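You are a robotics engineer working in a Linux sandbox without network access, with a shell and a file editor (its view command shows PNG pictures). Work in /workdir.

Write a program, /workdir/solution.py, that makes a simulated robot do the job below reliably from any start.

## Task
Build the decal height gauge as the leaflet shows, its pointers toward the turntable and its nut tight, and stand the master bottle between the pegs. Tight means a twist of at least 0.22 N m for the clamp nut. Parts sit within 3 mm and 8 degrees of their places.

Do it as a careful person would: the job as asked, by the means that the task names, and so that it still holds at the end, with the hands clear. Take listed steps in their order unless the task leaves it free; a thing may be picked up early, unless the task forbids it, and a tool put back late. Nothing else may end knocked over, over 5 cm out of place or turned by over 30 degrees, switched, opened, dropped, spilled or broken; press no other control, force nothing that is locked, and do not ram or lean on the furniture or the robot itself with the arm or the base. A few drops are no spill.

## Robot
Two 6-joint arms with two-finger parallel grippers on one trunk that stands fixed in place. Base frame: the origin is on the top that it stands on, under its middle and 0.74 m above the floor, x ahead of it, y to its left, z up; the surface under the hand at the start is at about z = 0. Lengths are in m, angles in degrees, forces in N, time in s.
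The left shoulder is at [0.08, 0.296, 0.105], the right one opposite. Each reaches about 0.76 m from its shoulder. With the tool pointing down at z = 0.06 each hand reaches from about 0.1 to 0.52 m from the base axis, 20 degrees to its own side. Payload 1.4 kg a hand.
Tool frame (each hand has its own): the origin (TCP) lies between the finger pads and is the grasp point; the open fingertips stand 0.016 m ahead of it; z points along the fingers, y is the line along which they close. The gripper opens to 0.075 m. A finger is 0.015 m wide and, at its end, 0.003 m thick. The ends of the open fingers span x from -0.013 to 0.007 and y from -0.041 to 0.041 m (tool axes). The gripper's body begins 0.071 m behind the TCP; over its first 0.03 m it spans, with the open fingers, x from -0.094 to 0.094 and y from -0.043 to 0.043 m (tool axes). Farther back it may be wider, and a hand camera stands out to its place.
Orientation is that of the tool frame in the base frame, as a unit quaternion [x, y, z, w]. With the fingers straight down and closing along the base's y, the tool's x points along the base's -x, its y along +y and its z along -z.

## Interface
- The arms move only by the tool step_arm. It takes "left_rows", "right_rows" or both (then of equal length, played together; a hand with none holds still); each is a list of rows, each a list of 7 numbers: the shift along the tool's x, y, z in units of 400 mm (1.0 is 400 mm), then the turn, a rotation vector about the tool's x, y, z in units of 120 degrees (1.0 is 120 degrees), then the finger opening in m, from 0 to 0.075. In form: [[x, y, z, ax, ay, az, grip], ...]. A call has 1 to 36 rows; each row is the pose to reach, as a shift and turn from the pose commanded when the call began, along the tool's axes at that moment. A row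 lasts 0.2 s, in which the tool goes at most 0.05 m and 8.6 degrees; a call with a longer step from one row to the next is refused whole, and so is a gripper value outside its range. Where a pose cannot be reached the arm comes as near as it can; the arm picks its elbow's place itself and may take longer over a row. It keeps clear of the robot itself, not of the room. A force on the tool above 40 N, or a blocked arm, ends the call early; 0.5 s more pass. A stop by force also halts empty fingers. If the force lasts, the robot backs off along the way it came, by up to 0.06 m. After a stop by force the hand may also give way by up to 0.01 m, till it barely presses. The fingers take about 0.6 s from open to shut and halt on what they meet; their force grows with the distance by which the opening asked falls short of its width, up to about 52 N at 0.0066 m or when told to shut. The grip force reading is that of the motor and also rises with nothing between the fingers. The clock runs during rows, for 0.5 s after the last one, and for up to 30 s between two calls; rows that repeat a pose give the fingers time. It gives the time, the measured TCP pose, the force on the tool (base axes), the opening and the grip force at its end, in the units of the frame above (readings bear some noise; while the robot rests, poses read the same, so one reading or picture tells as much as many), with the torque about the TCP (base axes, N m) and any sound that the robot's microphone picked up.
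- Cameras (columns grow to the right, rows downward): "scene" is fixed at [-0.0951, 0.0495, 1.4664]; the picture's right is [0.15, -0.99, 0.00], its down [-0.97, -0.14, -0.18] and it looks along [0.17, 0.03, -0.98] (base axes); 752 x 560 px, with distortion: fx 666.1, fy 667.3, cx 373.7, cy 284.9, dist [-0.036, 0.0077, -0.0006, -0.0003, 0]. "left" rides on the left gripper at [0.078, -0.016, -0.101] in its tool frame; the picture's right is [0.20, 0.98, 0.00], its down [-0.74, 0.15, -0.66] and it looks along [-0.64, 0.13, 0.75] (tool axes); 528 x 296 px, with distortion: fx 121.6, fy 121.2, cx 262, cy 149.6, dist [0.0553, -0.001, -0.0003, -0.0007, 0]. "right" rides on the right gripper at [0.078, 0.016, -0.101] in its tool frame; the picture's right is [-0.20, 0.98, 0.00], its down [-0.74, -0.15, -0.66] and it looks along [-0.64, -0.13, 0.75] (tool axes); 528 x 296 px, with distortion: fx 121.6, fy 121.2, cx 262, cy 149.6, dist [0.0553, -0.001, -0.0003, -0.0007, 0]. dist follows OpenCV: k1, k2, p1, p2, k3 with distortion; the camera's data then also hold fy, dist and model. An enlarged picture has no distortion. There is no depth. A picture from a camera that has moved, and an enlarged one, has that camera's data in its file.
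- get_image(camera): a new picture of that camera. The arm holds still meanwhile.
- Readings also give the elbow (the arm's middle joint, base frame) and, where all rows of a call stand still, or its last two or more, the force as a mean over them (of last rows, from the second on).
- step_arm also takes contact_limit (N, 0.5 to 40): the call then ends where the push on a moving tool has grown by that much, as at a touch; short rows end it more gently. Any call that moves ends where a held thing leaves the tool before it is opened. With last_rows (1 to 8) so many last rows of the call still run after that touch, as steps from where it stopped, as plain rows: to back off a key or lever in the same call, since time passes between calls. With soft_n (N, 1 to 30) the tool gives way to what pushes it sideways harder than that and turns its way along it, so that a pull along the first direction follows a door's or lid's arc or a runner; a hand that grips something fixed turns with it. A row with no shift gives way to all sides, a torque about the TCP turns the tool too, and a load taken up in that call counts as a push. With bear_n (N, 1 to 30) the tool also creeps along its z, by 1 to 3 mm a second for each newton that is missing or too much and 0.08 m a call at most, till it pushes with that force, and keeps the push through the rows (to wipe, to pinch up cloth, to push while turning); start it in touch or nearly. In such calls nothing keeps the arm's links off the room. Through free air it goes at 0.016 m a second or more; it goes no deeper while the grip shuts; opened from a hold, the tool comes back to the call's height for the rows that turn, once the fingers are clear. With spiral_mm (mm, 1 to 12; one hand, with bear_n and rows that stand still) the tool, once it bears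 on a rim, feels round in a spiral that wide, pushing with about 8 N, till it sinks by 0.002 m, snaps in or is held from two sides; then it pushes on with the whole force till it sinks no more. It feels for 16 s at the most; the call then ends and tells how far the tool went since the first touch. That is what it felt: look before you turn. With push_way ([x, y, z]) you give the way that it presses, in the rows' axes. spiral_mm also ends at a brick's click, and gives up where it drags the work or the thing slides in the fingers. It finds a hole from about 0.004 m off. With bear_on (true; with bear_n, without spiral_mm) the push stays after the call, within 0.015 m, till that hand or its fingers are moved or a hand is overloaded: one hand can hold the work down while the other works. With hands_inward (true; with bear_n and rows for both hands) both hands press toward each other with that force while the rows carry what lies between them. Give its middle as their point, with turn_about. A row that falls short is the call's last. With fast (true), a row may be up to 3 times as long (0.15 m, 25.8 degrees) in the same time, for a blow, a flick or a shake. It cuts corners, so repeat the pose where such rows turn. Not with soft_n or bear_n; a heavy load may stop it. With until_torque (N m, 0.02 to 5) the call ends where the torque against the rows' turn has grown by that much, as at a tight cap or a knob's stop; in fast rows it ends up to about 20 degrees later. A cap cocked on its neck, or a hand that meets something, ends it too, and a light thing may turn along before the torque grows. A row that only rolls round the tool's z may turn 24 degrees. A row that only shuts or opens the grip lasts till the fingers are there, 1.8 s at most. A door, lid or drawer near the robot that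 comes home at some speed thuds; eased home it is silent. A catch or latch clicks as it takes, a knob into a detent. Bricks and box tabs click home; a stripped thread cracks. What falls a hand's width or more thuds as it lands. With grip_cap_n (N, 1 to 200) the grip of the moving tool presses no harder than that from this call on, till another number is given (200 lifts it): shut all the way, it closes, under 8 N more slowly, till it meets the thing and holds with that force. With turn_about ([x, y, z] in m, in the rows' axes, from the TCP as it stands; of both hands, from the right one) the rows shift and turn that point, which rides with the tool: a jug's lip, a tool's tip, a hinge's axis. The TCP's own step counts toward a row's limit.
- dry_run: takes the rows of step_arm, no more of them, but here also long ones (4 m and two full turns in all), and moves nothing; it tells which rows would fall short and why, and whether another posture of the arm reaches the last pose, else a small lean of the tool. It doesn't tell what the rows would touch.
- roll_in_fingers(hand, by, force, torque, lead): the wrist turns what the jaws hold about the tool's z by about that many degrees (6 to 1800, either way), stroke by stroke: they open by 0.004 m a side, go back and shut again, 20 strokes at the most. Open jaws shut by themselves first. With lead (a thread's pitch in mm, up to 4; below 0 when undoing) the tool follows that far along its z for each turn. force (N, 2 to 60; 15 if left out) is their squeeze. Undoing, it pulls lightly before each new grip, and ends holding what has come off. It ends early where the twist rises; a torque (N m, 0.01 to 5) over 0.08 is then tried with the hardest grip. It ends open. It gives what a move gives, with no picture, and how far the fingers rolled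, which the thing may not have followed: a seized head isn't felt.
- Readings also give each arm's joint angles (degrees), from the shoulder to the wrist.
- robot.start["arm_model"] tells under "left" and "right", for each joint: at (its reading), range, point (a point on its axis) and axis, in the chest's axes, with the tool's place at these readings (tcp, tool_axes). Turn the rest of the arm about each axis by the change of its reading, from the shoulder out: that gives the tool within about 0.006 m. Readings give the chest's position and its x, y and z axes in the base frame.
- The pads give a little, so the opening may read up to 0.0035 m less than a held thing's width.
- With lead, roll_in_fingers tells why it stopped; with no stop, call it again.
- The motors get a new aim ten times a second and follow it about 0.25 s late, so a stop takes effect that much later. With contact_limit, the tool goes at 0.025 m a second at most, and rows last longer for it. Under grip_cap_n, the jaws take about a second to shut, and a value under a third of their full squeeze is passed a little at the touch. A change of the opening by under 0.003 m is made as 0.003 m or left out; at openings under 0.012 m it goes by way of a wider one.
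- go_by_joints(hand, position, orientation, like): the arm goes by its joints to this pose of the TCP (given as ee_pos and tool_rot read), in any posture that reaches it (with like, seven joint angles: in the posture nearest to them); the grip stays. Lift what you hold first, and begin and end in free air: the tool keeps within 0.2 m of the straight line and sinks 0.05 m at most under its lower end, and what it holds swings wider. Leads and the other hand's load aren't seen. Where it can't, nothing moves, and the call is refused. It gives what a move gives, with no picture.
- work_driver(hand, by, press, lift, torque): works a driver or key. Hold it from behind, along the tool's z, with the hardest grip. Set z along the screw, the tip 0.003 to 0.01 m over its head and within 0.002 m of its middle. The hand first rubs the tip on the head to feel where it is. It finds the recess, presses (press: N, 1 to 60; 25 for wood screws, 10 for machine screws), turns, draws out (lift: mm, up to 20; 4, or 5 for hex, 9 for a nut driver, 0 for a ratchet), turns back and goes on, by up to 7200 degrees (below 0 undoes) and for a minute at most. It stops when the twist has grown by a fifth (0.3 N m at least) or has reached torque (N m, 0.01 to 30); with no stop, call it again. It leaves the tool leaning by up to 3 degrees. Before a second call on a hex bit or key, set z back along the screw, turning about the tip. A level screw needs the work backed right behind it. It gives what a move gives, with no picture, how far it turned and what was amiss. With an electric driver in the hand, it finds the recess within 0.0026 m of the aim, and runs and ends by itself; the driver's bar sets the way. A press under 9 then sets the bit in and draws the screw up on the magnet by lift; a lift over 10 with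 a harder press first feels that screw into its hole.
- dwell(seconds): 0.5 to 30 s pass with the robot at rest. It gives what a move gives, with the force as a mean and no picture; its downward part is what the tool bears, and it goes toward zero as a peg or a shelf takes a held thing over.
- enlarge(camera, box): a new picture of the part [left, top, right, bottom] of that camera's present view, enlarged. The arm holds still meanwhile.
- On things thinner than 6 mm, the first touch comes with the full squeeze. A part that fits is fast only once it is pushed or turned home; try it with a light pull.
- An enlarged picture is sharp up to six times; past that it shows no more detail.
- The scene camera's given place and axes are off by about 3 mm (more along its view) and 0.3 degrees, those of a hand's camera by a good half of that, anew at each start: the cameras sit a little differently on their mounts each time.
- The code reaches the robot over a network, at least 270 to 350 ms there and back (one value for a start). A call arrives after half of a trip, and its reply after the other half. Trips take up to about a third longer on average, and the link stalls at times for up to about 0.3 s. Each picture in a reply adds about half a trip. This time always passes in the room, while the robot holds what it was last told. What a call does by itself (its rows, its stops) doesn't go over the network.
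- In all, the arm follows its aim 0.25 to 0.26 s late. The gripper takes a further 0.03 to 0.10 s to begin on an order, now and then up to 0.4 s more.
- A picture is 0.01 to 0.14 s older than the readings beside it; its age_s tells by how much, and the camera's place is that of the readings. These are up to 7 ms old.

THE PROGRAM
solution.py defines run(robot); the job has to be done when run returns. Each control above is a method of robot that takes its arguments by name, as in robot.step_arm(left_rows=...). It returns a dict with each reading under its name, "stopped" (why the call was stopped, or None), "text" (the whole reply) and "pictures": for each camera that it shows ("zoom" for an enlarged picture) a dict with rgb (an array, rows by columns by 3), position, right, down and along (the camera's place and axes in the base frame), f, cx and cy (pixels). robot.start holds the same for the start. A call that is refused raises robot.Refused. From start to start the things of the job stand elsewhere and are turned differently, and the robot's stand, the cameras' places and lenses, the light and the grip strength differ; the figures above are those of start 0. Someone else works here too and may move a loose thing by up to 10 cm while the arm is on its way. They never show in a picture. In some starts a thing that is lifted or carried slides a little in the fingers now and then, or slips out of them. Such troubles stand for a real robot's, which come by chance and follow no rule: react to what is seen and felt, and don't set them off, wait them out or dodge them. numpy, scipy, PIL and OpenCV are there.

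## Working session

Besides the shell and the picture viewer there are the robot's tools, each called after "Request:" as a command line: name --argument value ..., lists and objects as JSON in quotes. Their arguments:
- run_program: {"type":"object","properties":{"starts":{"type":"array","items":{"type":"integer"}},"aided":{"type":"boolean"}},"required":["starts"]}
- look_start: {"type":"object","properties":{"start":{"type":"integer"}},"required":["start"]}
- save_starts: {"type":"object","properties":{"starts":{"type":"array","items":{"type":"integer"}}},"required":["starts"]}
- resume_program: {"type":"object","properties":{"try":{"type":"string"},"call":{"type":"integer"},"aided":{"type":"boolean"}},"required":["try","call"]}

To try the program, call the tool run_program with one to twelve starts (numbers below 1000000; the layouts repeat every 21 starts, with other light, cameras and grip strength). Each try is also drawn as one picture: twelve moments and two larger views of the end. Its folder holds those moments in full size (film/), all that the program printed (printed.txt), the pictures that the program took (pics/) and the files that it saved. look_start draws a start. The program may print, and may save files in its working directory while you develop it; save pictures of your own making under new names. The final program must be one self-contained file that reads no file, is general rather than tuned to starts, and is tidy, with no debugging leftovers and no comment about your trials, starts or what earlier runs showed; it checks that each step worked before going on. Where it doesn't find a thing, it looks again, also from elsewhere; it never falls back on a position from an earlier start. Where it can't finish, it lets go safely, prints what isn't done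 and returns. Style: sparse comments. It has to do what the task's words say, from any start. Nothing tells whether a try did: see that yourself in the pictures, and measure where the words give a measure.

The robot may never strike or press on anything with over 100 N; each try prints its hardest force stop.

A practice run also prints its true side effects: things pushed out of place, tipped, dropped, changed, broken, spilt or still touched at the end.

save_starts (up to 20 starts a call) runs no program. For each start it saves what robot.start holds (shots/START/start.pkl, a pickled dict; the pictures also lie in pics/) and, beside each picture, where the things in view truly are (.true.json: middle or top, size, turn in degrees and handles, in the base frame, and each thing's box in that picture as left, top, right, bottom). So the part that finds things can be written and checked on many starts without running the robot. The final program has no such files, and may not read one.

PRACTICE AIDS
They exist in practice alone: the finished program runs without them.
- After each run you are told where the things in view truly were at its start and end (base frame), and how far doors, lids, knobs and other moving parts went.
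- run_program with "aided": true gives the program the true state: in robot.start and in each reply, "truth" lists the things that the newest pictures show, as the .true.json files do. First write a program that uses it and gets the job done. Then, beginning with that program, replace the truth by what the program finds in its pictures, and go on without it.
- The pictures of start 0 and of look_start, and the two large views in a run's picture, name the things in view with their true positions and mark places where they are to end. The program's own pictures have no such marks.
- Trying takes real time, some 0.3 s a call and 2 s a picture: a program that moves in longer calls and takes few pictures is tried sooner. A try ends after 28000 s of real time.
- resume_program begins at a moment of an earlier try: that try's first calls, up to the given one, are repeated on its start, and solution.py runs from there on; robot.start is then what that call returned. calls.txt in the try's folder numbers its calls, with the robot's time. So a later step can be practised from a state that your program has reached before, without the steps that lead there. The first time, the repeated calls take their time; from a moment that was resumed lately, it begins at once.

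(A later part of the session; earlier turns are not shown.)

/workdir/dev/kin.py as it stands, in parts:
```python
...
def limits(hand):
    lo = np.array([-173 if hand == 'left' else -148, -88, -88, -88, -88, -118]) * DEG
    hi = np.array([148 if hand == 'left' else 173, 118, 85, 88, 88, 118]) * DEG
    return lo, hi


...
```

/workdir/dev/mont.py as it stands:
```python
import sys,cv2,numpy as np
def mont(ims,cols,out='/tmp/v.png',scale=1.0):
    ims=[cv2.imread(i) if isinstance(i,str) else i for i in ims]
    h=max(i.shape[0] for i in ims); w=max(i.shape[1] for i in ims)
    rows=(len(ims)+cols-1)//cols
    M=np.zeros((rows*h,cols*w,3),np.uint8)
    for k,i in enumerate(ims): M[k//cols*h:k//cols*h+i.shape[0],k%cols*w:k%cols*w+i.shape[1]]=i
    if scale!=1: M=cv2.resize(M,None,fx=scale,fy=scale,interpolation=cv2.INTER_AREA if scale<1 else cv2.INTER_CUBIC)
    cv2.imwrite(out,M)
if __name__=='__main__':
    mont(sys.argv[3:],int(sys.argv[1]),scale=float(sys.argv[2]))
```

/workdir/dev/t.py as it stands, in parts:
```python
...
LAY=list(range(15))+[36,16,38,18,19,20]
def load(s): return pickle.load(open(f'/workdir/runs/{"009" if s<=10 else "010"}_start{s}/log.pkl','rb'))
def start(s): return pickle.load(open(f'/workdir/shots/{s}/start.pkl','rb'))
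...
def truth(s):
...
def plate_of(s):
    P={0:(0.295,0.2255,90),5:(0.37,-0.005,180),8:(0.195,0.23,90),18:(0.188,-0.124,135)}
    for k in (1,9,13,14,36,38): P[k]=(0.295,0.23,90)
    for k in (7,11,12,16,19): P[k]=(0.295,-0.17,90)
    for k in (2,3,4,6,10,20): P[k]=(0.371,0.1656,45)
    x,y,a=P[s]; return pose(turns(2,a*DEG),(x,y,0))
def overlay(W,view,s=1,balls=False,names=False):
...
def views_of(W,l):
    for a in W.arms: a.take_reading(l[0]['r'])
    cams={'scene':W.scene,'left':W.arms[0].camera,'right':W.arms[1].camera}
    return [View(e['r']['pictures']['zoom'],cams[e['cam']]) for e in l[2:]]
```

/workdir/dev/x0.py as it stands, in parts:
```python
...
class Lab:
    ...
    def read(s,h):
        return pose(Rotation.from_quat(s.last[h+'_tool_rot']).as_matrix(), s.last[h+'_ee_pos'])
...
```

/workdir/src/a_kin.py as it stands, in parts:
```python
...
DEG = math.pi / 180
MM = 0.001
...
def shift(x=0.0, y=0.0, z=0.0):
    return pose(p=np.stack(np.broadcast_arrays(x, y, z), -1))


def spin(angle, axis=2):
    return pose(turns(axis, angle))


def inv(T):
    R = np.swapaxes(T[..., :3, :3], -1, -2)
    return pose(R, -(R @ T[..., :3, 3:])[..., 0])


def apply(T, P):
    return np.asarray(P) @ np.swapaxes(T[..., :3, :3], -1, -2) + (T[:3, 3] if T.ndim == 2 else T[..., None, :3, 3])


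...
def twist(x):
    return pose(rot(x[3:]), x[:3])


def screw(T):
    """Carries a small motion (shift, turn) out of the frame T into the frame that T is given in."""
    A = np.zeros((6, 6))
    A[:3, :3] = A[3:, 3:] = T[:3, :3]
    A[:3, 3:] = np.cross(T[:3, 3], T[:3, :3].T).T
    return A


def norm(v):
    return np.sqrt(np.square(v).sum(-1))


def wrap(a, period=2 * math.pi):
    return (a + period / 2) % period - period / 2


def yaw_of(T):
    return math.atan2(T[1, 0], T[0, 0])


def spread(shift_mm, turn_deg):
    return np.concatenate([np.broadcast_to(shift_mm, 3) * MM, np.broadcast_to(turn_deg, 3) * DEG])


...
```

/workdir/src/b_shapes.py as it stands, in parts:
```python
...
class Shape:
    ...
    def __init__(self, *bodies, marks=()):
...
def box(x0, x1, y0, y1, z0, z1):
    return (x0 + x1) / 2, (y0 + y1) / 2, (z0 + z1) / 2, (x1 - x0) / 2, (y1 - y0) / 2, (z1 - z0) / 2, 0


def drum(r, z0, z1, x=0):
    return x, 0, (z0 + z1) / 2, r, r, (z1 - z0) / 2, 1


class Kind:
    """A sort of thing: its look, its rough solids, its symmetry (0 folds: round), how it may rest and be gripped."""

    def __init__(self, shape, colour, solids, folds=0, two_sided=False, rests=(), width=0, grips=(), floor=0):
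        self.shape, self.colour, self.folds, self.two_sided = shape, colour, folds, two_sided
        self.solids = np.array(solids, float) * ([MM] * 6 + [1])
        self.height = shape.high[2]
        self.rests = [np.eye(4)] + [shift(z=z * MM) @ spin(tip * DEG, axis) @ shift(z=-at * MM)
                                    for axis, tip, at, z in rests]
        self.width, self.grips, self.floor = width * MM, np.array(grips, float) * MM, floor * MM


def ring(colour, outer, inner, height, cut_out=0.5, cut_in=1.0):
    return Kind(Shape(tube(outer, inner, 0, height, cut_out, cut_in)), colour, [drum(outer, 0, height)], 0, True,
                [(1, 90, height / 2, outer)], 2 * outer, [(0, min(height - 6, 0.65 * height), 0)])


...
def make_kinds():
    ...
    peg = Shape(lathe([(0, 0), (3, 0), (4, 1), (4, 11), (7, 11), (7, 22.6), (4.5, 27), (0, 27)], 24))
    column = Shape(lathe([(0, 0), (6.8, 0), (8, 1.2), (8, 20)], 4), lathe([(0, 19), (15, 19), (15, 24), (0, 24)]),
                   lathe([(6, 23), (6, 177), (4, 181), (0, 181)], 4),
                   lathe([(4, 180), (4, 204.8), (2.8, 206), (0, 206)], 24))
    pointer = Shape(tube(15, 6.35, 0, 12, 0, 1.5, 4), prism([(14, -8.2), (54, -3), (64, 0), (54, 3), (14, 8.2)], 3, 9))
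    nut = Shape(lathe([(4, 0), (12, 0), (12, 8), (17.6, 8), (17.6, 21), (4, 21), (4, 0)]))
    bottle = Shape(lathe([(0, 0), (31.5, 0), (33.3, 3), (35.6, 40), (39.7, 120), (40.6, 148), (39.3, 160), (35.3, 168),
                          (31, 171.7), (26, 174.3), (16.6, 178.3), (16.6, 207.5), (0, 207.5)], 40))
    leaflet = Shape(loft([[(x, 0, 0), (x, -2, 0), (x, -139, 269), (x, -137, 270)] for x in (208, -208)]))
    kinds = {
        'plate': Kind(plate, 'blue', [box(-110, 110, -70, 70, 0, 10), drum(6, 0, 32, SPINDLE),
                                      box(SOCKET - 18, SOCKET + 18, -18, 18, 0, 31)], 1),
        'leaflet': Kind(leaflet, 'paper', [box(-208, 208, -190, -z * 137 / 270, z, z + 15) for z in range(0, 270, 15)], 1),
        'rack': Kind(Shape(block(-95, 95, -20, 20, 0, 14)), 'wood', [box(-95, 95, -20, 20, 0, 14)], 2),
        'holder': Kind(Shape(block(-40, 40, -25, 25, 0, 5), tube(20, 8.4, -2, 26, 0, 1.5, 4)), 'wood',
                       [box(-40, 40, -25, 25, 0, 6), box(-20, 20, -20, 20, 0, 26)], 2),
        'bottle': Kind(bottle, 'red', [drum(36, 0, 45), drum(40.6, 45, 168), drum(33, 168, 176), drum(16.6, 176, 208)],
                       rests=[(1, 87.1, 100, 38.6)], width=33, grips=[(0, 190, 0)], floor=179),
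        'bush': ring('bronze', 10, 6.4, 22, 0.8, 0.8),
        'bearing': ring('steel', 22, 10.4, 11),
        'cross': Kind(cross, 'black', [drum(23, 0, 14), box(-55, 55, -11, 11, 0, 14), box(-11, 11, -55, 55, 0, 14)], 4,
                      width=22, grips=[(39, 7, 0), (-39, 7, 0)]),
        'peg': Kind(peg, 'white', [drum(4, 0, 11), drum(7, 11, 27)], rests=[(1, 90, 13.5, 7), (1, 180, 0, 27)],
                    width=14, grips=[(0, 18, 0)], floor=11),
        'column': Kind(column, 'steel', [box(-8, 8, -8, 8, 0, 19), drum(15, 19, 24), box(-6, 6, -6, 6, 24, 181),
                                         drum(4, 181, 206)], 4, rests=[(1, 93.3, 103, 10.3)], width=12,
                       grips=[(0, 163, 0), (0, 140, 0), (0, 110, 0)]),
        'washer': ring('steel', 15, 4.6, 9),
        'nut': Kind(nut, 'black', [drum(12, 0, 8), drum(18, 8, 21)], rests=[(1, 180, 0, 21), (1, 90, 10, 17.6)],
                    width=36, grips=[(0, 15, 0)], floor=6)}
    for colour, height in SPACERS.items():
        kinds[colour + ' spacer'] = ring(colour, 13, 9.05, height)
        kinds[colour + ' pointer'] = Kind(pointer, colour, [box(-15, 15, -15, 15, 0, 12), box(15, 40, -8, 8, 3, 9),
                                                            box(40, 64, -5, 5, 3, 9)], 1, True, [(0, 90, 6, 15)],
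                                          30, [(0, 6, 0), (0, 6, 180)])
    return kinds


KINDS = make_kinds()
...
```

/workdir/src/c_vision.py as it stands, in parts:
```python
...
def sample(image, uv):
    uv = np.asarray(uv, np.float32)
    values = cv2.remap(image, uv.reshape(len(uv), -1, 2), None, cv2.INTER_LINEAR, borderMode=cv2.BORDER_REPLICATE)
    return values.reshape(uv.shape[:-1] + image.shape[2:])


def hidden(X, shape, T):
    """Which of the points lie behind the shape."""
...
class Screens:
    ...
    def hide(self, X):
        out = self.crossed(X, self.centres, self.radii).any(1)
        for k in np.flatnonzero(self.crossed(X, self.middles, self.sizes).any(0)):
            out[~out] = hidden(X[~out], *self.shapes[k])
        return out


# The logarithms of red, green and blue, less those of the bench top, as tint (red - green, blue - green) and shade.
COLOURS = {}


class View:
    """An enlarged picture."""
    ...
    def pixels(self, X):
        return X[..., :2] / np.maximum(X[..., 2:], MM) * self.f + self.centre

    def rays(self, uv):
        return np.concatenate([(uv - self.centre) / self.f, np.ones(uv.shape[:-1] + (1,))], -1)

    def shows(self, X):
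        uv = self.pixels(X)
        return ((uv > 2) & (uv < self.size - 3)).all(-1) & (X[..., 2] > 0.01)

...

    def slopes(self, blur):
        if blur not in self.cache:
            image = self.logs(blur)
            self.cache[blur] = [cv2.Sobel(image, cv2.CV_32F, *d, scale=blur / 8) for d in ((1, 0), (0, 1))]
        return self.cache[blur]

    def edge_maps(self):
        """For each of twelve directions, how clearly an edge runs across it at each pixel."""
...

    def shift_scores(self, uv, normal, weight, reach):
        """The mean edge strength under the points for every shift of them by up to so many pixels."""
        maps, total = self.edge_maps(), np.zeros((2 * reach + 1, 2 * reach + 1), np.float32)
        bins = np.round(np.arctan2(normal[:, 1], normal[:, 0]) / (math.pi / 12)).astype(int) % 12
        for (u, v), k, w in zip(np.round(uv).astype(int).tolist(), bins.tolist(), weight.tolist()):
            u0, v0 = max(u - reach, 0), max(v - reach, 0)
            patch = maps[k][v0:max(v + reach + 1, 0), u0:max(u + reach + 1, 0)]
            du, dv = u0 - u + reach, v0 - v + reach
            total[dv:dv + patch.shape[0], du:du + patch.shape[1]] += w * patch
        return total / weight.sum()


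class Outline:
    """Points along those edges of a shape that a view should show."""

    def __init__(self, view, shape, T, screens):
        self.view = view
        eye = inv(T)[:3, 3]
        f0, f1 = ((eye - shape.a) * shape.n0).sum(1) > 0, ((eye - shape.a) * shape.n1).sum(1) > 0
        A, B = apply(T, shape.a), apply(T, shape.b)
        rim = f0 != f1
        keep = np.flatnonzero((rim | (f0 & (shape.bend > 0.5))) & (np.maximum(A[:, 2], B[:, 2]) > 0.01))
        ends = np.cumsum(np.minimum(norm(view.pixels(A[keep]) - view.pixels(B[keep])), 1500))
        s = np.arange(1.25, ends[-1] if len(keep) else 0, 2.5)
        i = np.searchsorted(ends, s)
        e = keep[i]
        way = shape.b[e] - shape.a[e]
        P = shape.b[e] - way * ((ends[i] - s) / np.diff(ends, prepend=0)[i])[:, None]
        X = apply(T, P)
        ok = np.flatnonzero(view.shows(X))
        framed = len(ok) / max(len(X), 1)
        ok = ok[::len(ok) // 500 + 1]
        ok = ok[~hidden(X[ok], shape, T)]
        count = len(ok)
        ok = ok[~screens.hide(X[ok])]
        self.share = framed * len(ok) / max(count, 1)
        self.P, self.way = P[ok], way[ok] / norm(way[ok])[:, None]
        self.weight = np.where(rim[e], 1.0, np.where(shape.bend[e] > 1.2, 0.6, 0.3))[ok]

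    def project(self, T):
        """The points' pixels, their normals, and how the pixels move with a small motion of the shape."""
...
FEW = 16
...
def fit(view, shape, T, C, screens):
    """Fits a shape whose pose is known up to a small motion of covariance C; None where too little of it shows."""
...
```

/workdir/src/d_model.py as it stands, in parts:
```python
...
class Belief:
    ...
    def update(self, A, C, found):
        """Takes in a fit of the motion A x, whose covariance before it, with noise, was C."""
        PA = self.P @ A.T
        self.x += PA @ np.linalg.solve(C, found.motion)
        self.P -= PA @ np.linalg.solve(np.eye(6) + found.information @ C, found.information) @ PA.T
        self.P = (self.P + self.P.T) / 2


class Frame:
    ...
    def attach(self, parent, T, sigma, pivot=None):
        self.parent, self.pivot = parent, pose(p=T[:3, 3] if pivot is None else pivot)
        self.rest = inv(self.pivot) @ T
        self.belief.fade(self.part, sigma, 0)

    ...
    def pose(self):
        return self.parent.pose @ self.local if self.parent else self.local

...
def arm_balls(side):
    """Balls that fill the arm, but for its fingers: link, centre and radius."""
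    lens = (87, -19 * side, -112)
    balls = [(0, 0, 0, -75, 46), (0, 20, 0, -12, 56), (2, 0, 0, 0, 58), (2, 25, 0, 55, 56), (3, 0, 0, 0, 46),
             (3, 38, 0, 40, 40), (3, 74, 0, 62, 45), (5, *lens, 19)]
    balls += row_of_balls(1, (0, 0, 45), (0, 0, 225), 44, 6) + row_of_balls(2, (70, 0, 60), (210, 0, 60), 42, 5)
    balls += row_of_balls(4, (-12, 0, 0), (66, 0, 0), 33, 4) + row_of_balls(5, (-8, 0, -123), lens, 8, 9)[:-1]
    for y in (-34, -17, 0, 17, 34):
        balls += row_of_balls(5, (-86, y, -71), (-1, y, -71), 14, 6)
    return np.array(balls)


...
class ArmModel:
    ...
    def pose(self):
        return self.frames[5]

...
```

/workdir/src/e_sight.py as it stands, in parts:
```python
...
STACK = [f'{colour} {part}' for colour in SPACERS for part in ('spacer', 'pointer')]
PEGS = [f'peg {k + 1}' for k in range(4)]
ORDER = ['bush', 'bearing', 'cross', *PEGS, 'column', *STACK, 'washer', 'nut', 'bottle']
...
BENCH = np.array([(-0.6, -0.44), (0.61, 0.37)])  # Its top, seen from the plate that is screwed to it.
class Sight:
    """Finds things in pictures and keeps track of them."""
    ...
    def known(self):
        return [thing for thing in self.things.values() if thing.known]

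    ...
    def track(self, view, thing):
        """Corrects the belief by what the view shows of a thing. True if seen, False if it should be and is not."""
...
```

```bash
cd /workdir; python - <<'E'
import re
s=open('src/c_vision.py').read()
s=s.replace('''# The logarithms of red, green and blue, less those of the bench top, as tint (red - green, blue - green) and shade.
COLOURS = {}
''','''# Hue (degrees, or None for a grey), least and most saturation, least and most shade; all against the bench top.
COLOURS = {'blue': (133, 0.2, 0.6, -1, 0.3), 'wood': (305, 0.22, 0.45, -0.6, 0.2), 'red': (358, 0.35, 2, -1.4, 0.2),
           'bronze': (299, 0.26, 0.7, -1.2, -0.25), 'yellow': (283, 0.4, 2, -0.9, 0.4), 'orange': (322, 0.42, 2, -1.1, 0.3),
           'green': (216, 0.38, 2, -1.2, 0.1), 'purple': (63, 0.28, 2, -1.1, 0.3), 'paper': (None, 0, 0.08, -0.1, 1),
           'white': (None, 0, 0.1, -0.12, 1), 'steel': (None, 0, 0.075, -0.6, 0.6), 'black': (None, 0, 0.09, -2, -0.5)}


def within(value, low, high, soft):
    return np.clip(np.minimum(value - low, high - value) / soft + 1, 0, 1)
''')
s=s.replace('''    def slopes(self, blur):''','''    def tones(self):
        if 'tones' not in self.cache:
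            logs = self.logs(1.0) - self.camera.bench
            red, blue = (logs[..., k] - logs[..., 1] - 0.09 for k in (0, 2))
            self.cache['tones'] = np.arctan2(blue, red) / DEG, np.hypot(red, blue), logs.mean(2)
        return self.cache['tones']

    def likeness(self, colour):
        if colour not in self.cache:
            (hue, saturation, shade), (tint, *limits) = self.tones(), COLOURS[colour]
            like = within(saturation, *limits[:2], 0.1 if tint else 0.03) * within(shade, *limits[2:], 0.15)
            self.cache[colour] = (like * within(wrap(hue - tint, 360), -9, 9, 8) if tint else like).astype(np.float32)
        return self.cache[colour]

    def slopes(self, blur):''')
old=s[s.index('    def shift_scores('):s.index('class Outline')]
new='''    def shift_scores(self, uv, normal, weight, reach):
        """The mean edge strength under the points for every shift of them by up to so many pixels."""
        bins = np.round(np.arctan2(normal[:, 1], normal[:, 0]) / (math.pi / 12)).astype(int) % 12
        return shifted_mean([self.edge_maps()[k] for k in bins], uv, weight, reach)


def shifted_mean(maps, uv, weight, reach):
    total = np.zeros((2 * reach + 1, 2 * reach + 1), np.float32)
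    for image, (u, v), w in zip(maps, np.round(uv).astype(int).tolist(), weight.tolist()):
        u0, v0 = max(u - reach, 0), max(v - reach, 0)
        patch = image[v0:max(v + reach + 1, 0), u0:max(u + reach + 1, 0)]
        du, dv = u0 - u + reach, v0 - v + reach
        total[dv:dv + patch.shape[0], du:du + patch.shape[1]] += w * patch
    return total / weight.sum()


'''
s=s.replace(old,new)
s=s.replace('''class Outline:''','''def facing(shape, T):
    """The points of a shape's skin that face the camera."""
    X = apply(T, shape.skin)
    X = X[(shape.skin_normals @ T[:3, :3].T * X).sum(1) < -0.25 * norm(X)]
    return X[~hidden(X, shape, T)]


class Outline:''')
s=s.replace("def __init__(self, view, shape, T, screens):\n        self.view = view","def __init__(self, view, shape, T, screens=None):\n        self.view = view")
s=s.replace("        ok = ok[~screens.hide(X[ok])]\n","        if screens:\n            ok = ok[~screens.hide(X[ok])]\n")
s+='''

def slide_fit(view, kind, T, reach):
    """The score of edges and colour together for the best shift of a kind of thing, and that shift in pixels."""
    outline, skin = Outline(view, kind.shape, T), facing(kind.shape, T)
    if len(outline.P) < FEW or not len(skin):
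        return 0.0, np.zeros(2)
    uv, normal, F = outline.project(T)
    few, skin = slice(None, None, len(uv) // 70 + 1), skin[::len(skin) // 24 + 1]
    scores = view.shift_scores(uv[few], normal[few], outline.weight[few], reach)
    scores += 0.5 * shifted_mean([view.likeness(kind.colour)] * len(skin), view.pixels(skin), np.ones(len(skin)), reach)
    return float(scores.max()), np.array(np.unravel_index(scores.argmax(), scores.shape)[::-1]) - reach
'''
open('src/c_vision.py','w').write(s)

s=open('src/b_shapes.py').read()
s=s.replace("[[(x, 0, 0), (x, -2, 0), (x, -139, 269), (x, -137, 270)] for x in (208, -208)]","[[(x, 0, 0), (x, -2, 0), (x, -128, 268), (x, -126, 269)] for x in (210, -210)]")
s=s.replace("[box(-208, 208, -190, -z * 137 / 270, z, z + 15) for z in range(0, 270, 15)]","[box(-210, 210, -190, -z * 126 / 269, z, z + 15) for z in range(0, 270, 15)]")
s=s.replace("self.width, self.grips, self.floor = width * MM, np.array(grips, float) * MM, floor * MM","self.width, self.floor = width * MM, floor * MM\n        self.grips = [(x * MM, z * MM, heading * DEG) for x, z, heading in grips]")
s+='''

def clearance(points, T, solids):
    """How far each point lies from the nearest of the solids that stand at T; below zero within them."""
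    d = np.abs(apply(inv(T), points)[..., None, :] - solids[:, :3])
    d[..., :2] = np.where(solids[:, 6:] > 0, norm(d[..., :2])[..., None] * [1, 0], d[..., :2])
    d -= solids[:, 3:6]
    return (norm(np.maximum(d, 0)) + np.minimum(d.max(-1), 0)).min(-1)
'''
open('src/b_shapes.py','w').write(s)
s=open('src/d_model.py').read()
s=s.replace("(3, 38, 0, 40, 40), (3, 74, 0, 62, 45), (5, *lens, 19)]","(3, 38, 0, 40, 40), (3, 74, 0, 62, 45), (5, -85, 0, -95, 22), (5, *lens, 19)]")
open('src/d_model.py','w').write(s)
E
cat >> src/e_sight.py <<'E'

    def on_bench(self, points, border=0.0):
        if not self.plate.known:
            return np.ones(points.shape[:-1], bool)
        xy = apply(inv(self.plate.pose), points)[..., :2]
        return ((xy > BENCH[0] + border) & (xy < BENCH[1] - border)).all(-1)

    def learn_bench(self, view):
        """Takes the commonest colour of the top ahead of the robot as the camera's colour of the bench."""
        points = ground((0.28, 0), (0.26, 0.5), 0.015, 0).reshape(-1, 3)
        X = apply(inv(view.camera.pose), points[self.on_bench(points, 0.03)])
        X = X[view.shows(X)]
        X = X[~self.screens(view).hide(X)] if len(X) else X
        if len(X) > 150:
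            logs = sample(view.logs(1.5), view.pixels(X)[None])[0]
            tints = logs[:, ::2] - logs[:, 1:2]
            alike = norm(tints[::8, None] - tints) < 0.03
            greenish = (tints[::8] < 0.02).all(1) & (logs[::8, 1] > np.percentile(logs[:, 1], 90) - 0.7)
            view.camera.bench = np.median(logs[alike[(alike.sum(1) * greenish).argmax()]], 0)

    def floor_under(self, thing, point):
        """The height at which a thing rests that stands or lies there."""
        for name, height in (('rack', 3 * MM if thing.name in PEGS else 14 * MM), ('plate', 10 * MM)):
            under = self.things[name]
            if under.known and clearance(point * [1, 1, 0] + [0, 0, MM], under.pose, under.kind.solids) < 0:
                return height
        return 0.0

    def crowded(self, thing, T):
        """Whether the thing would stand within another one."""
        points = apply(T, thing.kind.shape.skin)
        return any((clearance(points, other.pose, other.kind.solids) < -2.5 * MM).mean() > 0.12 for other in self.known()
                   if other is not thing and not other.misses and (other.name, thing.kind) != ('rack', KINDS['peg']))

    def seeds(self, view, thing, height, screens, around, reach):
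        """Places at that height where a patch of the thing's colour shows."""
        size = min(thing.kind.shape.radius, 2 * np.ptp(thing.kind.shape.skin, axis=0).min() + 0.008)
        size = size if thing.name in ORDER else 0.6 * thing.kind.shape.radius
        cell = size / 5
        points = ground(around, (reach, reach), cell, height)
        X = apply(inv(view.camera.pose), points)
        image = sample(view.likeness(thing.kind.colour), view.pixels(X)) * view.shows(X)
        patches = cv2.GaussianBlur(image, (0, 0), 3.5) - 0.8 * cv2.GaussianBlur(image, (0, 0), 9)
        peaks = (patches > 0.06) & (patches >= cv2.dilate(patches, np.ones((9, 9))))
        points, X, patches = points[peaks], X[peaks], patches[peaks]
        free = self.on_bench(points, -height) & (size * view.f > 7 * norm(X))
        free[free] = ~screens.hide(X[free])
        for other in self.known():
            if other is not thing and other.name in ORDER and not other.misses:
                free &= clearance(points, other.pose, other.kind.solids) > 0
        return points[free][np.argsort(-patches[free])[:5]]

    def guesses(self, view, thing, rest, screens, around, reach):
        kind, eye = thing.kind, view.camera.pose
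        middle = apply(rest, kind.shape.middle)
        folds = kind.folds if abs(rest[2, 2]) > 0.9 else 1
        span = norm(apply(rest, kind.shape.skin)[:, :2] - middle[:2]).max()
        for point in self.seeds(view, thing, middle[2], screens, around, reach):
            X = apply(inv(eye), point)
            scale = view.f / norm(X)
            count = math.ceil(min(span * scale * 1.2, 72) / folds) if folds else 1
            tries = []
            for yaw in np.arange(count) / count * 2 * math.pi / max(folds, 1):
                stand = spin(yaw) @ shift(*-middle) @ rest
                score, moved_by = slide_fit(view, kind, inv(eye) @ shift(*point) @ stand,
                                            int(min(0.7 * kind.shape.radius * scale + 4, 70)))
                tries.append((score, yaw, tuple(moved_by), stand))
            for score, yaw, moved_by, stand in sorted(tries, reverse=True)[:2]:
                ray = eye[:3, :3] @ view.rays(view.pixels(X) + moved_by)
                height = middle[2] + self.floor_under(thing, point)
                yield score, shift(*eye[:3, 3] + ray * (height - eye[2, 3]) / ray[2]) @ stand

    def judge(self, view, thing, T, screens):
        """How well a thing at about that pose explains the view, and its fitted pose."""
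        shape = thing.kind.shape
        about = screw(inv(T) @ shift(*apply(T, shape.middle)))
        doubt = about @ np.diag(np.square(spread((3, 3, 0.1), (0.1, 0.1, 5)))) @ about.T
        eye = inv(view.camera.pose)
        found = fit(view, shape, eye @ T, doubt + np.eye(6) * 1e-10, screens)
        if found is None or found.share < 0.4:
            return 0.0, T
        T = T @ twist(found.motion)
        skin = facing(shape, eye @ T)
        skin = skin[view.shows(skin) & ~screens.hide(skin)]
        if len(skin) < 8 or self.crowded(thing, T) or not self.on_bench(T[:3, 3], -0.01):
            return 0.0, T
        colour = sample(view.likeness(thing.kind.colour), view.pixels(skin)[None]).mean()
        return found.score * min(1.0, 0.4 + colour) * min(1.0, 0.45 + 0.65 * found.share) * (colour > 0.25), T

    def search(self, views, thing, rests, around=(0.2, 0), reach=0.85):
        """The score and pose of the likeliest sight of a thing."""
        best = 0.0, None
        for view in views:
            screens = self.screens(view, thing)
            guesses = [guess for rest in rests for guess in self.guesses(view, thing, rest, screens, around, reach)]
            for score, T in sorted(guesses, key=lambda guess: -guess[0])[:5]:
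                if score > 0.4:
                    best = max(best, self.judge(view, thing, T, screens), key=lambda pair: pair[0])
        return best

    def settle(self, thing, T, mm=8.0):
        """Takes a thing as resting at about that pose."""
        upright = abs(T[2, 2]) > 0.99
        sigma = spread((mm, mm, 0.3 if upright else 0.7), (0.15, 0.15, 4) if upright else (1, 1, 4))
        thing.attach(None, T, sigma, apply(T, thing.kind.shape.middle))
        thing.known, thing.misses = True, 0


def ground(around, reach, cell, height):
    return np.stack(np.meshgrid(*[c + np.arange(-r, r, cell) for c, r in zip(around, reach)], [height]), -1)[:, :, 0]
E
cat > dev/det.py <<'E'
from t import *
SEARCH=['plate','leaflet','bottle','rack','holder']+STACK+['bush','cross','nut','bearing','washer']+PEGS+['column']
def whole(W,l):
    p=l[1]['r']['pictures']['scene']; K=np.array([[p['f'],0,p['cx']],[0,p.get('fy',p['f']),p['cy']],[0,0,1]]); K2=K.copy(); K2[1,1]=p['f']
    return View(dict(rgb=cv2.undistort(p['rgb'],K,np.array(p['dist'],float),None,K2),f=p['f'],cx=p['cx'],cy=p['cy']),W.scene)
def survey(s,verbose=True):
    W=Sight(types.SimpleNamespace(start=start(s)),ArmModel); l=load(s); V=views_of(W,l); w=whole(W,l); W.learn_bench(w); tr=truth(s); P=plate_of(s)
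    tr.update(plate=P,rack=P@shift(0.3055,-0.085),holder=P@shift(-0.15,-0.125))
    out=[]; t00=time.time()
    for n in SEARCH:
        t=W.things[n]; t0=time.time(); vs=[w] if t.kind.shape.radius>0.1 and n!='column' else V[:9]
        sc,T=W.search(vs,t,t.kind.rests[:1])
        if sc<0.45 and t.kind.rests[1:]:
            sc,T=max((sc,T),W.search(vs,t,t.kind.rests[1:]),key=lambda p:p[0])
        e=''
        if sc>0.3:
            c=[norm(apply(T,t.kind.shape.middle)[:2]-apply(U,t.kind.shape.middle)[:2]) for k,U in tr.items() if k.rstrip(' 1234')==n.rstrip(' 1234')]
            e='?' if not c else '' if min(c)<0.02 else f'!{min(c)*1000:.0f}'
            if n=='plate' and abs(wrap(yaw_of(T)-yaw_of(P)))>0.1: e+='!yaw'
            if abs(T[2,2])<0.9: e+='L'
        if sc>0.4:
            W.settle(t,T)
            for v in V[:9]: W.track(v,t)
        out.append(f'{n[:3] if n not in STACK else n[0]+n.split()[1][0]}:{sc*100:.0f}{e}'+(f'({time.time()-t0:.0f}s)' if time.time()-t0>3 else ''))
    print(s,' '.join(out),f'{time.time()-t00:.0f}s',flush=True)
    return W,V,w
if __name__=='__main__':
    for s in [int(a) for a in sys.argv[1:]] or LAY:
        W,V,w=survey(s); cv2.imwrite(f'/tmp/d{s}.png',overlay(W,w,1.5,False,True))
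E
cd dev; python det.py 0 1 2
```

```text
0 pla:87!50 lea:64? bot:0 rac:49!23 hol:87!49 ys:84 yp:86 gs:87 gp:80 os:94 op:86 ps:92 pp:84 bus:82 cro:59 nut:85? bea:72!269L was:87? peg:90 peg:86 peg:40!539L peg:42!495L col:25 10s
1 pla:78 lea:0 bot:69? rac:80 hol:82 ys:88 yp:77 gs:79 gp:75 os:87 op:76 ps:84 pp:72 bus:81 cro:57 nut:84? bea:62 was:46? peg:62!558L peg:56!559L peg:56!559L peg:53L col:48!320L 16s
2 pla:63 lea:70? bot:73? rac:88 hol:78 ys:77 yp:75 gs:86 gp:72 os:83 op:77 ps:86 pp:81 bus:83 cro:59 nut:81? bea:81 was:79? peg:87 peg:87 peg:85 peg:85 col:29 7s
```

```bash
cd /workdir/dev; python - <<'E'
import cv2
from mont import mont
mont([cv2.imread(f'/tmp/d{s}.png')[0:620,40:1050] for s in (0,1)],2)
E
```

```text
(no output)
```

View /tmp/v.png

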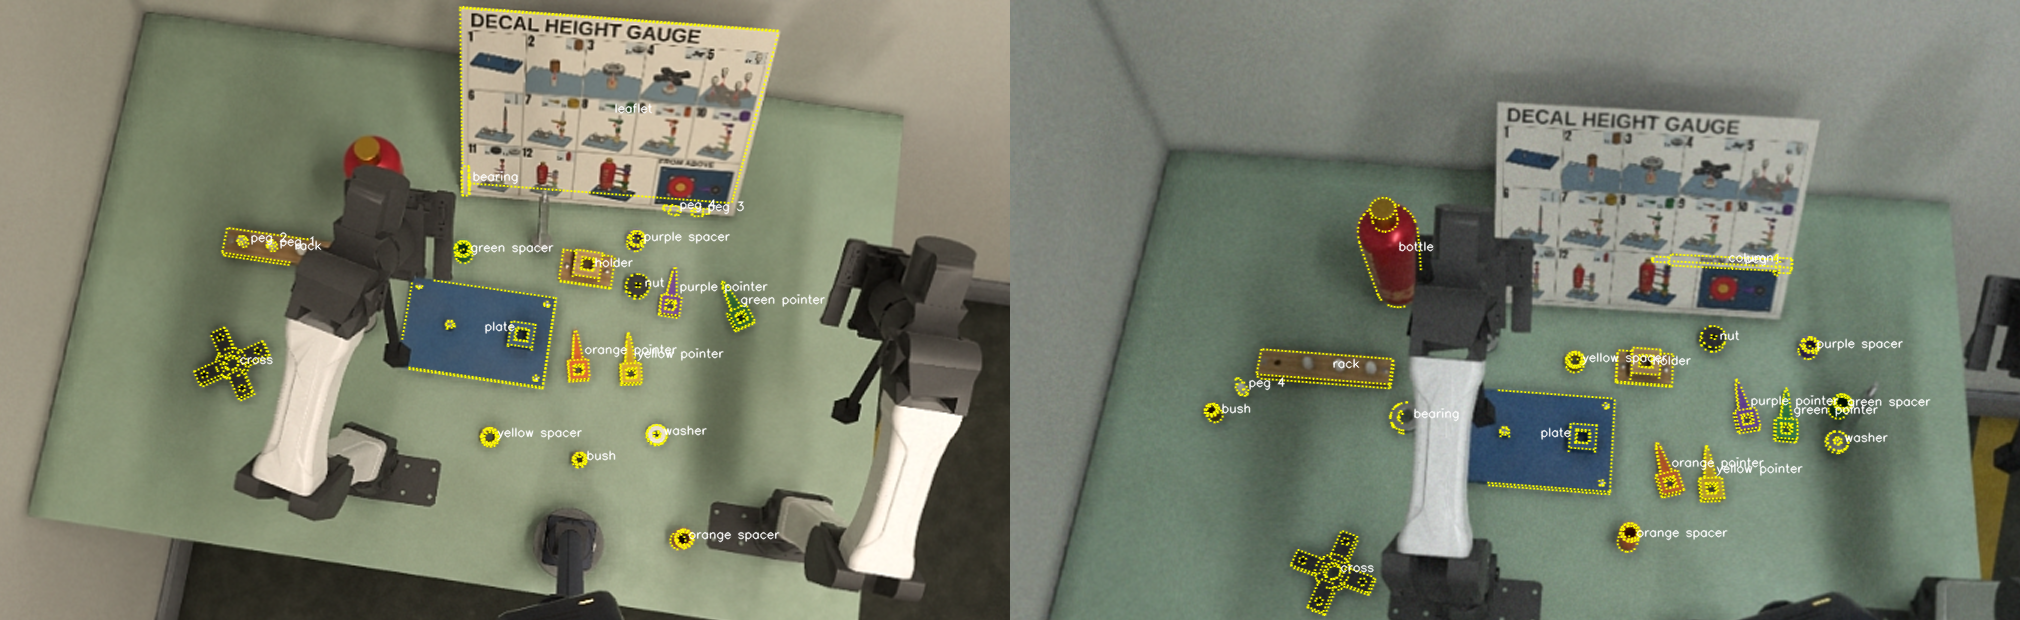

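```bash
cd /workdir/dev; cat > lf.py <<'E'
from det import *
ims=[]
for s in (0,1,2,5,7,18):
    W=Sight(types.SimpleNamespace(start=start(s)),ArmModel); l=load(s); V=views_of(W,l); w=whole(W,l); W.learn_bench(w)
    t=W.plate; sc,T=W.search([w],t,t.kind.rests[:1]); W.settle(t,T)
    for v in V[:9]: W.track(v,t)
    P=t.pose
    # ortho at z=0 in plate frame and on the leaning plane
    g=ground((-0.15,-0.3),(0.3,0.16),0.001,0)
    X=apply(inv(W.scene.pose)@P,g); im=sample(np.ascontiguousarray(w.rgb),w.pixels(X))[::-1,::-1,::-1][::-1,::-1]
    L=sample(w.likeness('paper'),w.pixels(X)); ims+=[np.ascontiguousarray(im)]
    print(s,P[:2,3],yaw_of(P)/DEG,apply(inv(P),W.scene.pose[:3,3]))
mont(ims,3)
E
python lf.py
```

```text
0 [0.3  0.18] 89.90911132776506 [-0.13  0.39  1.47]
1 [0.29 0.24] 90.16888927342723 [-0.04  0.57  1.4 ]
2 [0.38 0.16] 45.20022875295541 [0.18 0.37 1.47]
5 [ 0.37 -0.01] 179.88054732228636 [0.05 0.25 1.09]
7 [ 0.29 -0.17] 90.06244483557704 [-0.03  0.24  1.11]
18 [ 0.18 -0.12] 135.02523053548012 [0.05 0.52 1.41]
```

View /tmp/v.png

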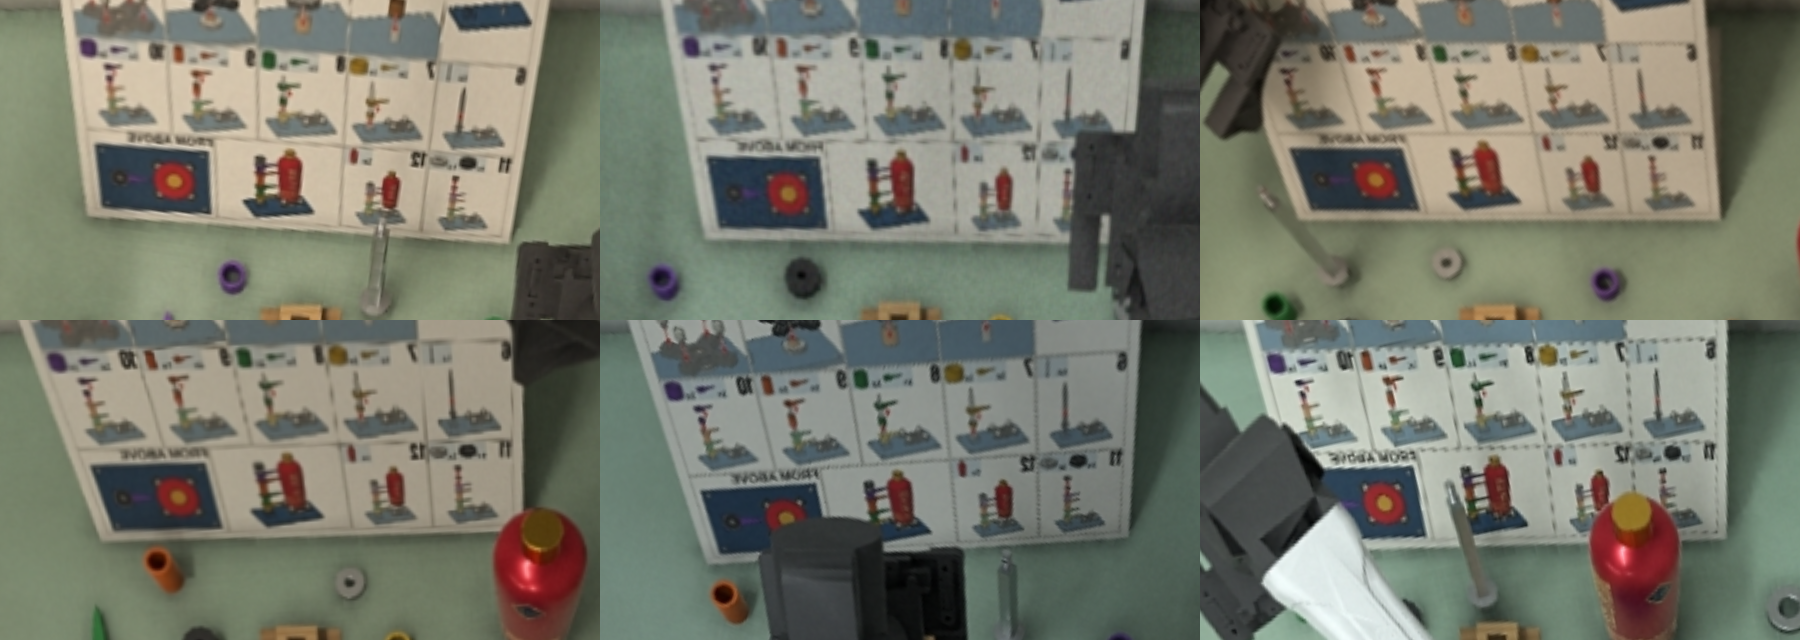

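```bash
cd /workdir; python - <<'E'
s=open('src/c_vision.py').read()
old=s[s.index('def slide_fit'):]
new='''def around(view, shape, T, uv, normal):
    """Pixels just outside a shape's outline."""
    uv = np.concatenate([uv + 3.5 * normal, uv - 3.5 * normal])
    return uv[~hidden(view.rays(uv) * 5, shape, T)]


def slide_fit(view, kind, T, reach):
    """The score of edges and colour together for the best shift of a kind of thing, and that shift in pixels."""
    outline, skin = Outline(view, kind.shape, T), facing(kind.shape, T)
    if len(outline.P) < FEW or not len(skin):
        return 0.0, np.zeros(2)
    uv, normal, weight = (a[::len(outline.P) // 70 + 1] for a in (*outline.project(T)[:2], outline.weight))
    scores = view.shift_scores(uv, normal, weight, reach)
    for sign, uv in ((0.5, view.pixels(skin[::len(skin) // 24 + 1])), (-0.4, around(view, kind.shape, T, uv, normal))):
        if len(uv):
            scores += sign * shifted_mean([view.likeness(kind.colour)] * len(uv), uv, np.ones(len(uv)), reach)
    return float(scores.max()), np.array(np.unravel_index(scores.argmax(), scores.shape)[::-1]) - reach
'''
s=s.replace(old,new).replace("'paper': (None, 0, 0.08, -0.1, 1)","'paper': (None, 0, 0.08, -0.25, 1)").replace("'white': (None, 0, 0.1, -0.12, 1)","'white': (None, 0, 0.085, -0.3, 1)")
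open('src/c_vision.py','w').write(s)
s=open('src/b_shapes.py').read()
s=s.replace("def __init__(self, shape, colour, solids, folds=0, two_sided=False, rests=(), width=0, grips=(), floor=0):\n        self.shape, self.colour, self.folds, self.two_sided = shape, colour, folds, two_sided\n",
"def __init__(self, shape, colour, spot, solids, folds=0, two_sided=False, rests=(), width=0, grips=(), floor=0):\n        self.shape, self.colour, self.folds, self.two_sided = shape, colour, folds, two_sided\n        self.spot, self.spot_size = np.array(spot[:3]) * MM, spot[3] * MM\n")
s=s.replace('"""A sort of thing: its look, its rough solids, its symmetry (0 folds: round), how it may rest and be gripped."""','"""A sort of thing: its look, a spot that shows well, rough solids, symmetry (0 folds: round), rests and grips."""')
s=s.replace("colour, [drum(outer, 0, height)], 0, True,\n                [(1, 90, height / 2, outer)], 2 * outer,","colour, (0, 0, 0.6 * height, 1.2 * outer),\n                [drum(outer, 0, height)], 0, True, [(1, 90, height / 2, outer)], 2 * outer,\n               ")
for a,b in (("Kind(plate, 'blue', ","(0, 0, 10, 80)"),("Kind(leaflet, 'paper', ","(0, -33, 70, 120)"),("0, 14)), 'wood', ","(0, 0, 14, 50)"),("1.5, 4)), 'wood',\n                       ","(0, 0, 12, 32)"),("Kind(bottle, 'red', ","(0, 0, 130, 55)"),("Kind(cross, 'black', ","(0, 0, 12, 40)"),("Kind(peg, 'white', ","(0, 0, 20, 9)"),("Kind(column, 'steel', ","(0, 0, 24, 16)"),("Kind(nut, 'black', ","(0, 0, 16, 20)"),("Kind(pointer, colour, ","(10, 0, 9, 22)")):
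    assert a in s,a
    s=s.replace(a,a+b+', ')
open('src/b_shapes.py','w').write(s)
s=open('src/e_sight.py').read()
s=s.replace('''        size = min(thing.kind.shape.radius, 2 * np.ptp(thing.kind.shape.skin, axis=0).min() + 0.008)
        size = size if thing.name in ORDER else 0.6 * thing.kind.shape.radius
        cell = size / 5
        points = ground(around, (reach, reach), cell, height)''','''        size = thing.kind.spot_size
        points = ground(near, (reach, reach), size / 5, height)''')
s=s.replace("screens, around, reach","screens, near, reach").replace("around=(0.2, 0)","near=(0.2, 0)").replace("def ground(around,","def ground(near,").replace("zip(around, reach)","zip(near, reach)")
s=s.replace("middle = apply(rest, kind.shape.middle)\n","middle = apply(rest, kind.spot if rest[2, 2] > 0.9 else kind.shape.middle)\n")
s=s.replace("int(min(0.7 * kind.shape.radius * scale + 4, 70)))","int(min(0.6 * max(span, kind.spot_size) * scale + 4, 80)))")
open('src/e_sight.py','w').write(s)
E
cd dev; sed -i 's/P={0:(0.295,0.2255,90)/P={0:(0.297,0.178,90)/' t.py; (python det.py 0 1 2 3 4 5 6 7 8 9 10 > /tmp/a.txt &  python det.py 11 12 13 14 36 16 38 18 19 20 > /tmp/b.txt; wait); cat /tmp/a.txt /tmp/b.txt
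```

```text
0 pla:87 lea:58? bot:0 rac:49!21 hol:86 ys:83 yp:86 gs:87 gp:81 os:94 op:86 ps:92 pp:83 bus:84 cro:59 nut:85? bea:62!596L was:87? peg:90 peg:86 peg:48!535(4s) peg:46!520L(4s) col:71 19s
1 pla:50!yaw lea:67? bot:76? rac:81 hol:82 ys:88 yp:76 gs:79 gp:74 os:87 op:75 ps:84 pp:71 bus:81 cro:58 nut:83? bea:55!561L was:46? peg:89 peg:88 peg:88 peg:77 col:63 16s
2 pla:63 lea:0 bot:77? rac:88 hol:76 ys:76 yp:76 gs:85 gp:72 os:82 op:77 ps:86 pp:82 bus:80 cro:61 nut:83? bea:80 was:79? peg:87 peg:85 peg:84 peg:48!604L(4s) col:54 15s
3 pla:79 lea:0 bot:83? rac:88 hol:87 ys:87 yp:69 gs:86 gp:78 os:41!181L op:0 ps:84 pp:72 bus:90 cro:61 nut:76? bea:84 was:81? peg:90 peg:89 peg:88 peg:89 col:64 13s
4 pla:74 lea:56? bot:86? rac:81 hol:84 ys:83 yp:77 gs:85 gp:65 os:0 op:43L ps:86 pp:79 bus:86 cro:52 nut:79? bea:74 was:79? peg:88 peg:87 peg:86 peg:83 col:72 12s
5 pla:80 lea:19 bot:79? rac:80 hol:82 ys:87 yp:78 gs:83 gp:71 os:91 op:76 ps:85 pp:75 bus:83 cro:54 nut:82? bea:83 was:81? peg:84 peg:89 peg:80 peg:74 col:84 13s
6 pla:0 lea:19 bot:85? rac:85 hol:86 ys:93 yp:80 gs:90 gp:84 os:90 op:45L ps:87 pp:85 bus:82? cro:65 nut:82? bea:82 was:73 peg:90 peg:87 peg:89 peg:87 col:56 13s
7 pla:88 lea:33? bot:84? rac:91 hol:0 ys:86 yp:21 gs:83 gp:71 os:91 op:0 ps:84 pp:78 bus:84 cro:62 nut:53?L bea:84 was:81?L peg:88 peg:81 peg:41!699L(4s) peg:41!318L(4s) col:81 20s
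8 pla:81 lea:0 bot:65? rac:85 hol:83 ys:87 yp:80 gs:88 gp:29 os:89 op:90 ps:89 pp:84 bus:90 cro:0 nut:80? bea:38!501L was:64? peg:85 peg:84 peg:84 peg:82 col:49!532L(6s) 20s
9 pla:84 lea:60? bot:59? rac:72 hol:73 ys:83 yp:85 gs:85 gp:75 os:85 op:84 ps:79 pp:72 bus:86 cro:58 nut:78? bea:56?L was:94 peg:89 peg:75 peg:49(4s) peg:47!586L(4s) col:46!335 18s
10 pla:6 lea:24 bot:89? rac:89 hol:87 ys:57!171L yp:22 gs:88 gp:79 os:88 op:82 ps:87 pp:85 bus:87 cro:65 nut:83? bea:61!533L was:78? peg:80 peg:52!364 peg:44!425(4s) peg:58!364 col:67L(9s) 29s
11 pla:28 lea:13 bot:64? rac:71!23 hol:87 ys:88 yp:83 gs:91 gp:85 os:91 op:87 ps:93 pp:83 bus:93 cro:68 nut:88? bea:84!22 was:45? peg:68!95L(6s) peg:64!64L(6s) peg:62!40 peg:64!68L(6s) col:65!413L(7s) 35s
12 pla:82 lea:43? bot:73? rac:89 hol:78 ys:86 yp:76 gs:90 gp:0 os:58 op:76 ps:83 pp:80 bus:87 cro:67 nut:89? bea:91 was:63 peg:79!200 peg:84 peg:84 peg:86 col:65 12s
13 pla:91 lea:0 bot:68? rac:91 hol:88 ys:85 yp:88 gs:87 gp:78 os:91 op:84 ps:92 pp:85 bus:86 cro:55 nut:81? bea:77 was:57? peg:90 peg:90 peg:89 peg:54!534L(4s) col:82 16s
14 pla:86 lea:39? bot:68? rac:82 hol:78 ys:66 yp:72 gs:46!553L gp:0 os:86 op:69 ps:53!251L pp:23 bus:64!397L cro:0 nut:83? bea:81 was:80? peg:86 peg:46!103 peg:44!326L(4s) peg:47!327L(4s) col:68 20s
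36 pla:86 lea:64? bot:77? rac:83 hol:84 ys:87 yp:81 gs:78 gp:61 os:90 op:77 ps:82 pp:66 bus:64!430L cro:0 nut:75? bea:78 was:82? peg:88 peg:83 peg:50!245L(4s) peg:44!510(4s) col:69 17s
16 pla:77 lea:29 bot:81? rac:90 hol:0 ys:90 yp:88 gs:49!242L gp:21 os:90 op:0 ps:88 pp:81 bus:91 cro:63 nut:81? bea:79 was:72? peg:83 peg:69!481 peg:69!480 peg:66(4s) col:83 14s
38 pla:87 lea:57? bot:78? rac:77 hol:89 ys:89 yp:90 gs:87 gp:76 os:88 op:80 ps:77 pp:71 bus:78 cro:65 nut:77? bea:83 was:84? peg:90 peg:88 peg:85 peg:65(4s) col:83 15s
18 pla:62 lea:27 bot:75? rac:82 hol:81 ys:88 yp:74 gs:56!116L gp:25 os:89 op:0 ps:56!234L pp:20 bus:89 cro:59 nut:22 bea:78 was:85? peg:88 peg:87 peg:86 peg:87 col:66 14s
19 pla:70 lea:67? bot:79? rac:17 hol:83 ys:88 yp:88 gs:86 gp:85 os:32!282L op:85 ps:89 pp:86 bus:88 cro:50 nut:73? bea:59!355L was:60?L peg:49!554L(5s) peg:38!581(5s) peg:38!581(5s) peg:38!581(5s) col:73 32s
20 pla:82 lea:63? bot:76? rac:25 hol:84 ys:88 yp:85 gs:75 gp:78 os:88 op:83 ps:84 pp:79 bus:57?L cro:54 nut:76? bea:81 was:82 peg:80 peg:49!394 peg:41!447(4s) peg:40!415L(4s) col:49!256L(5s) 22s
```

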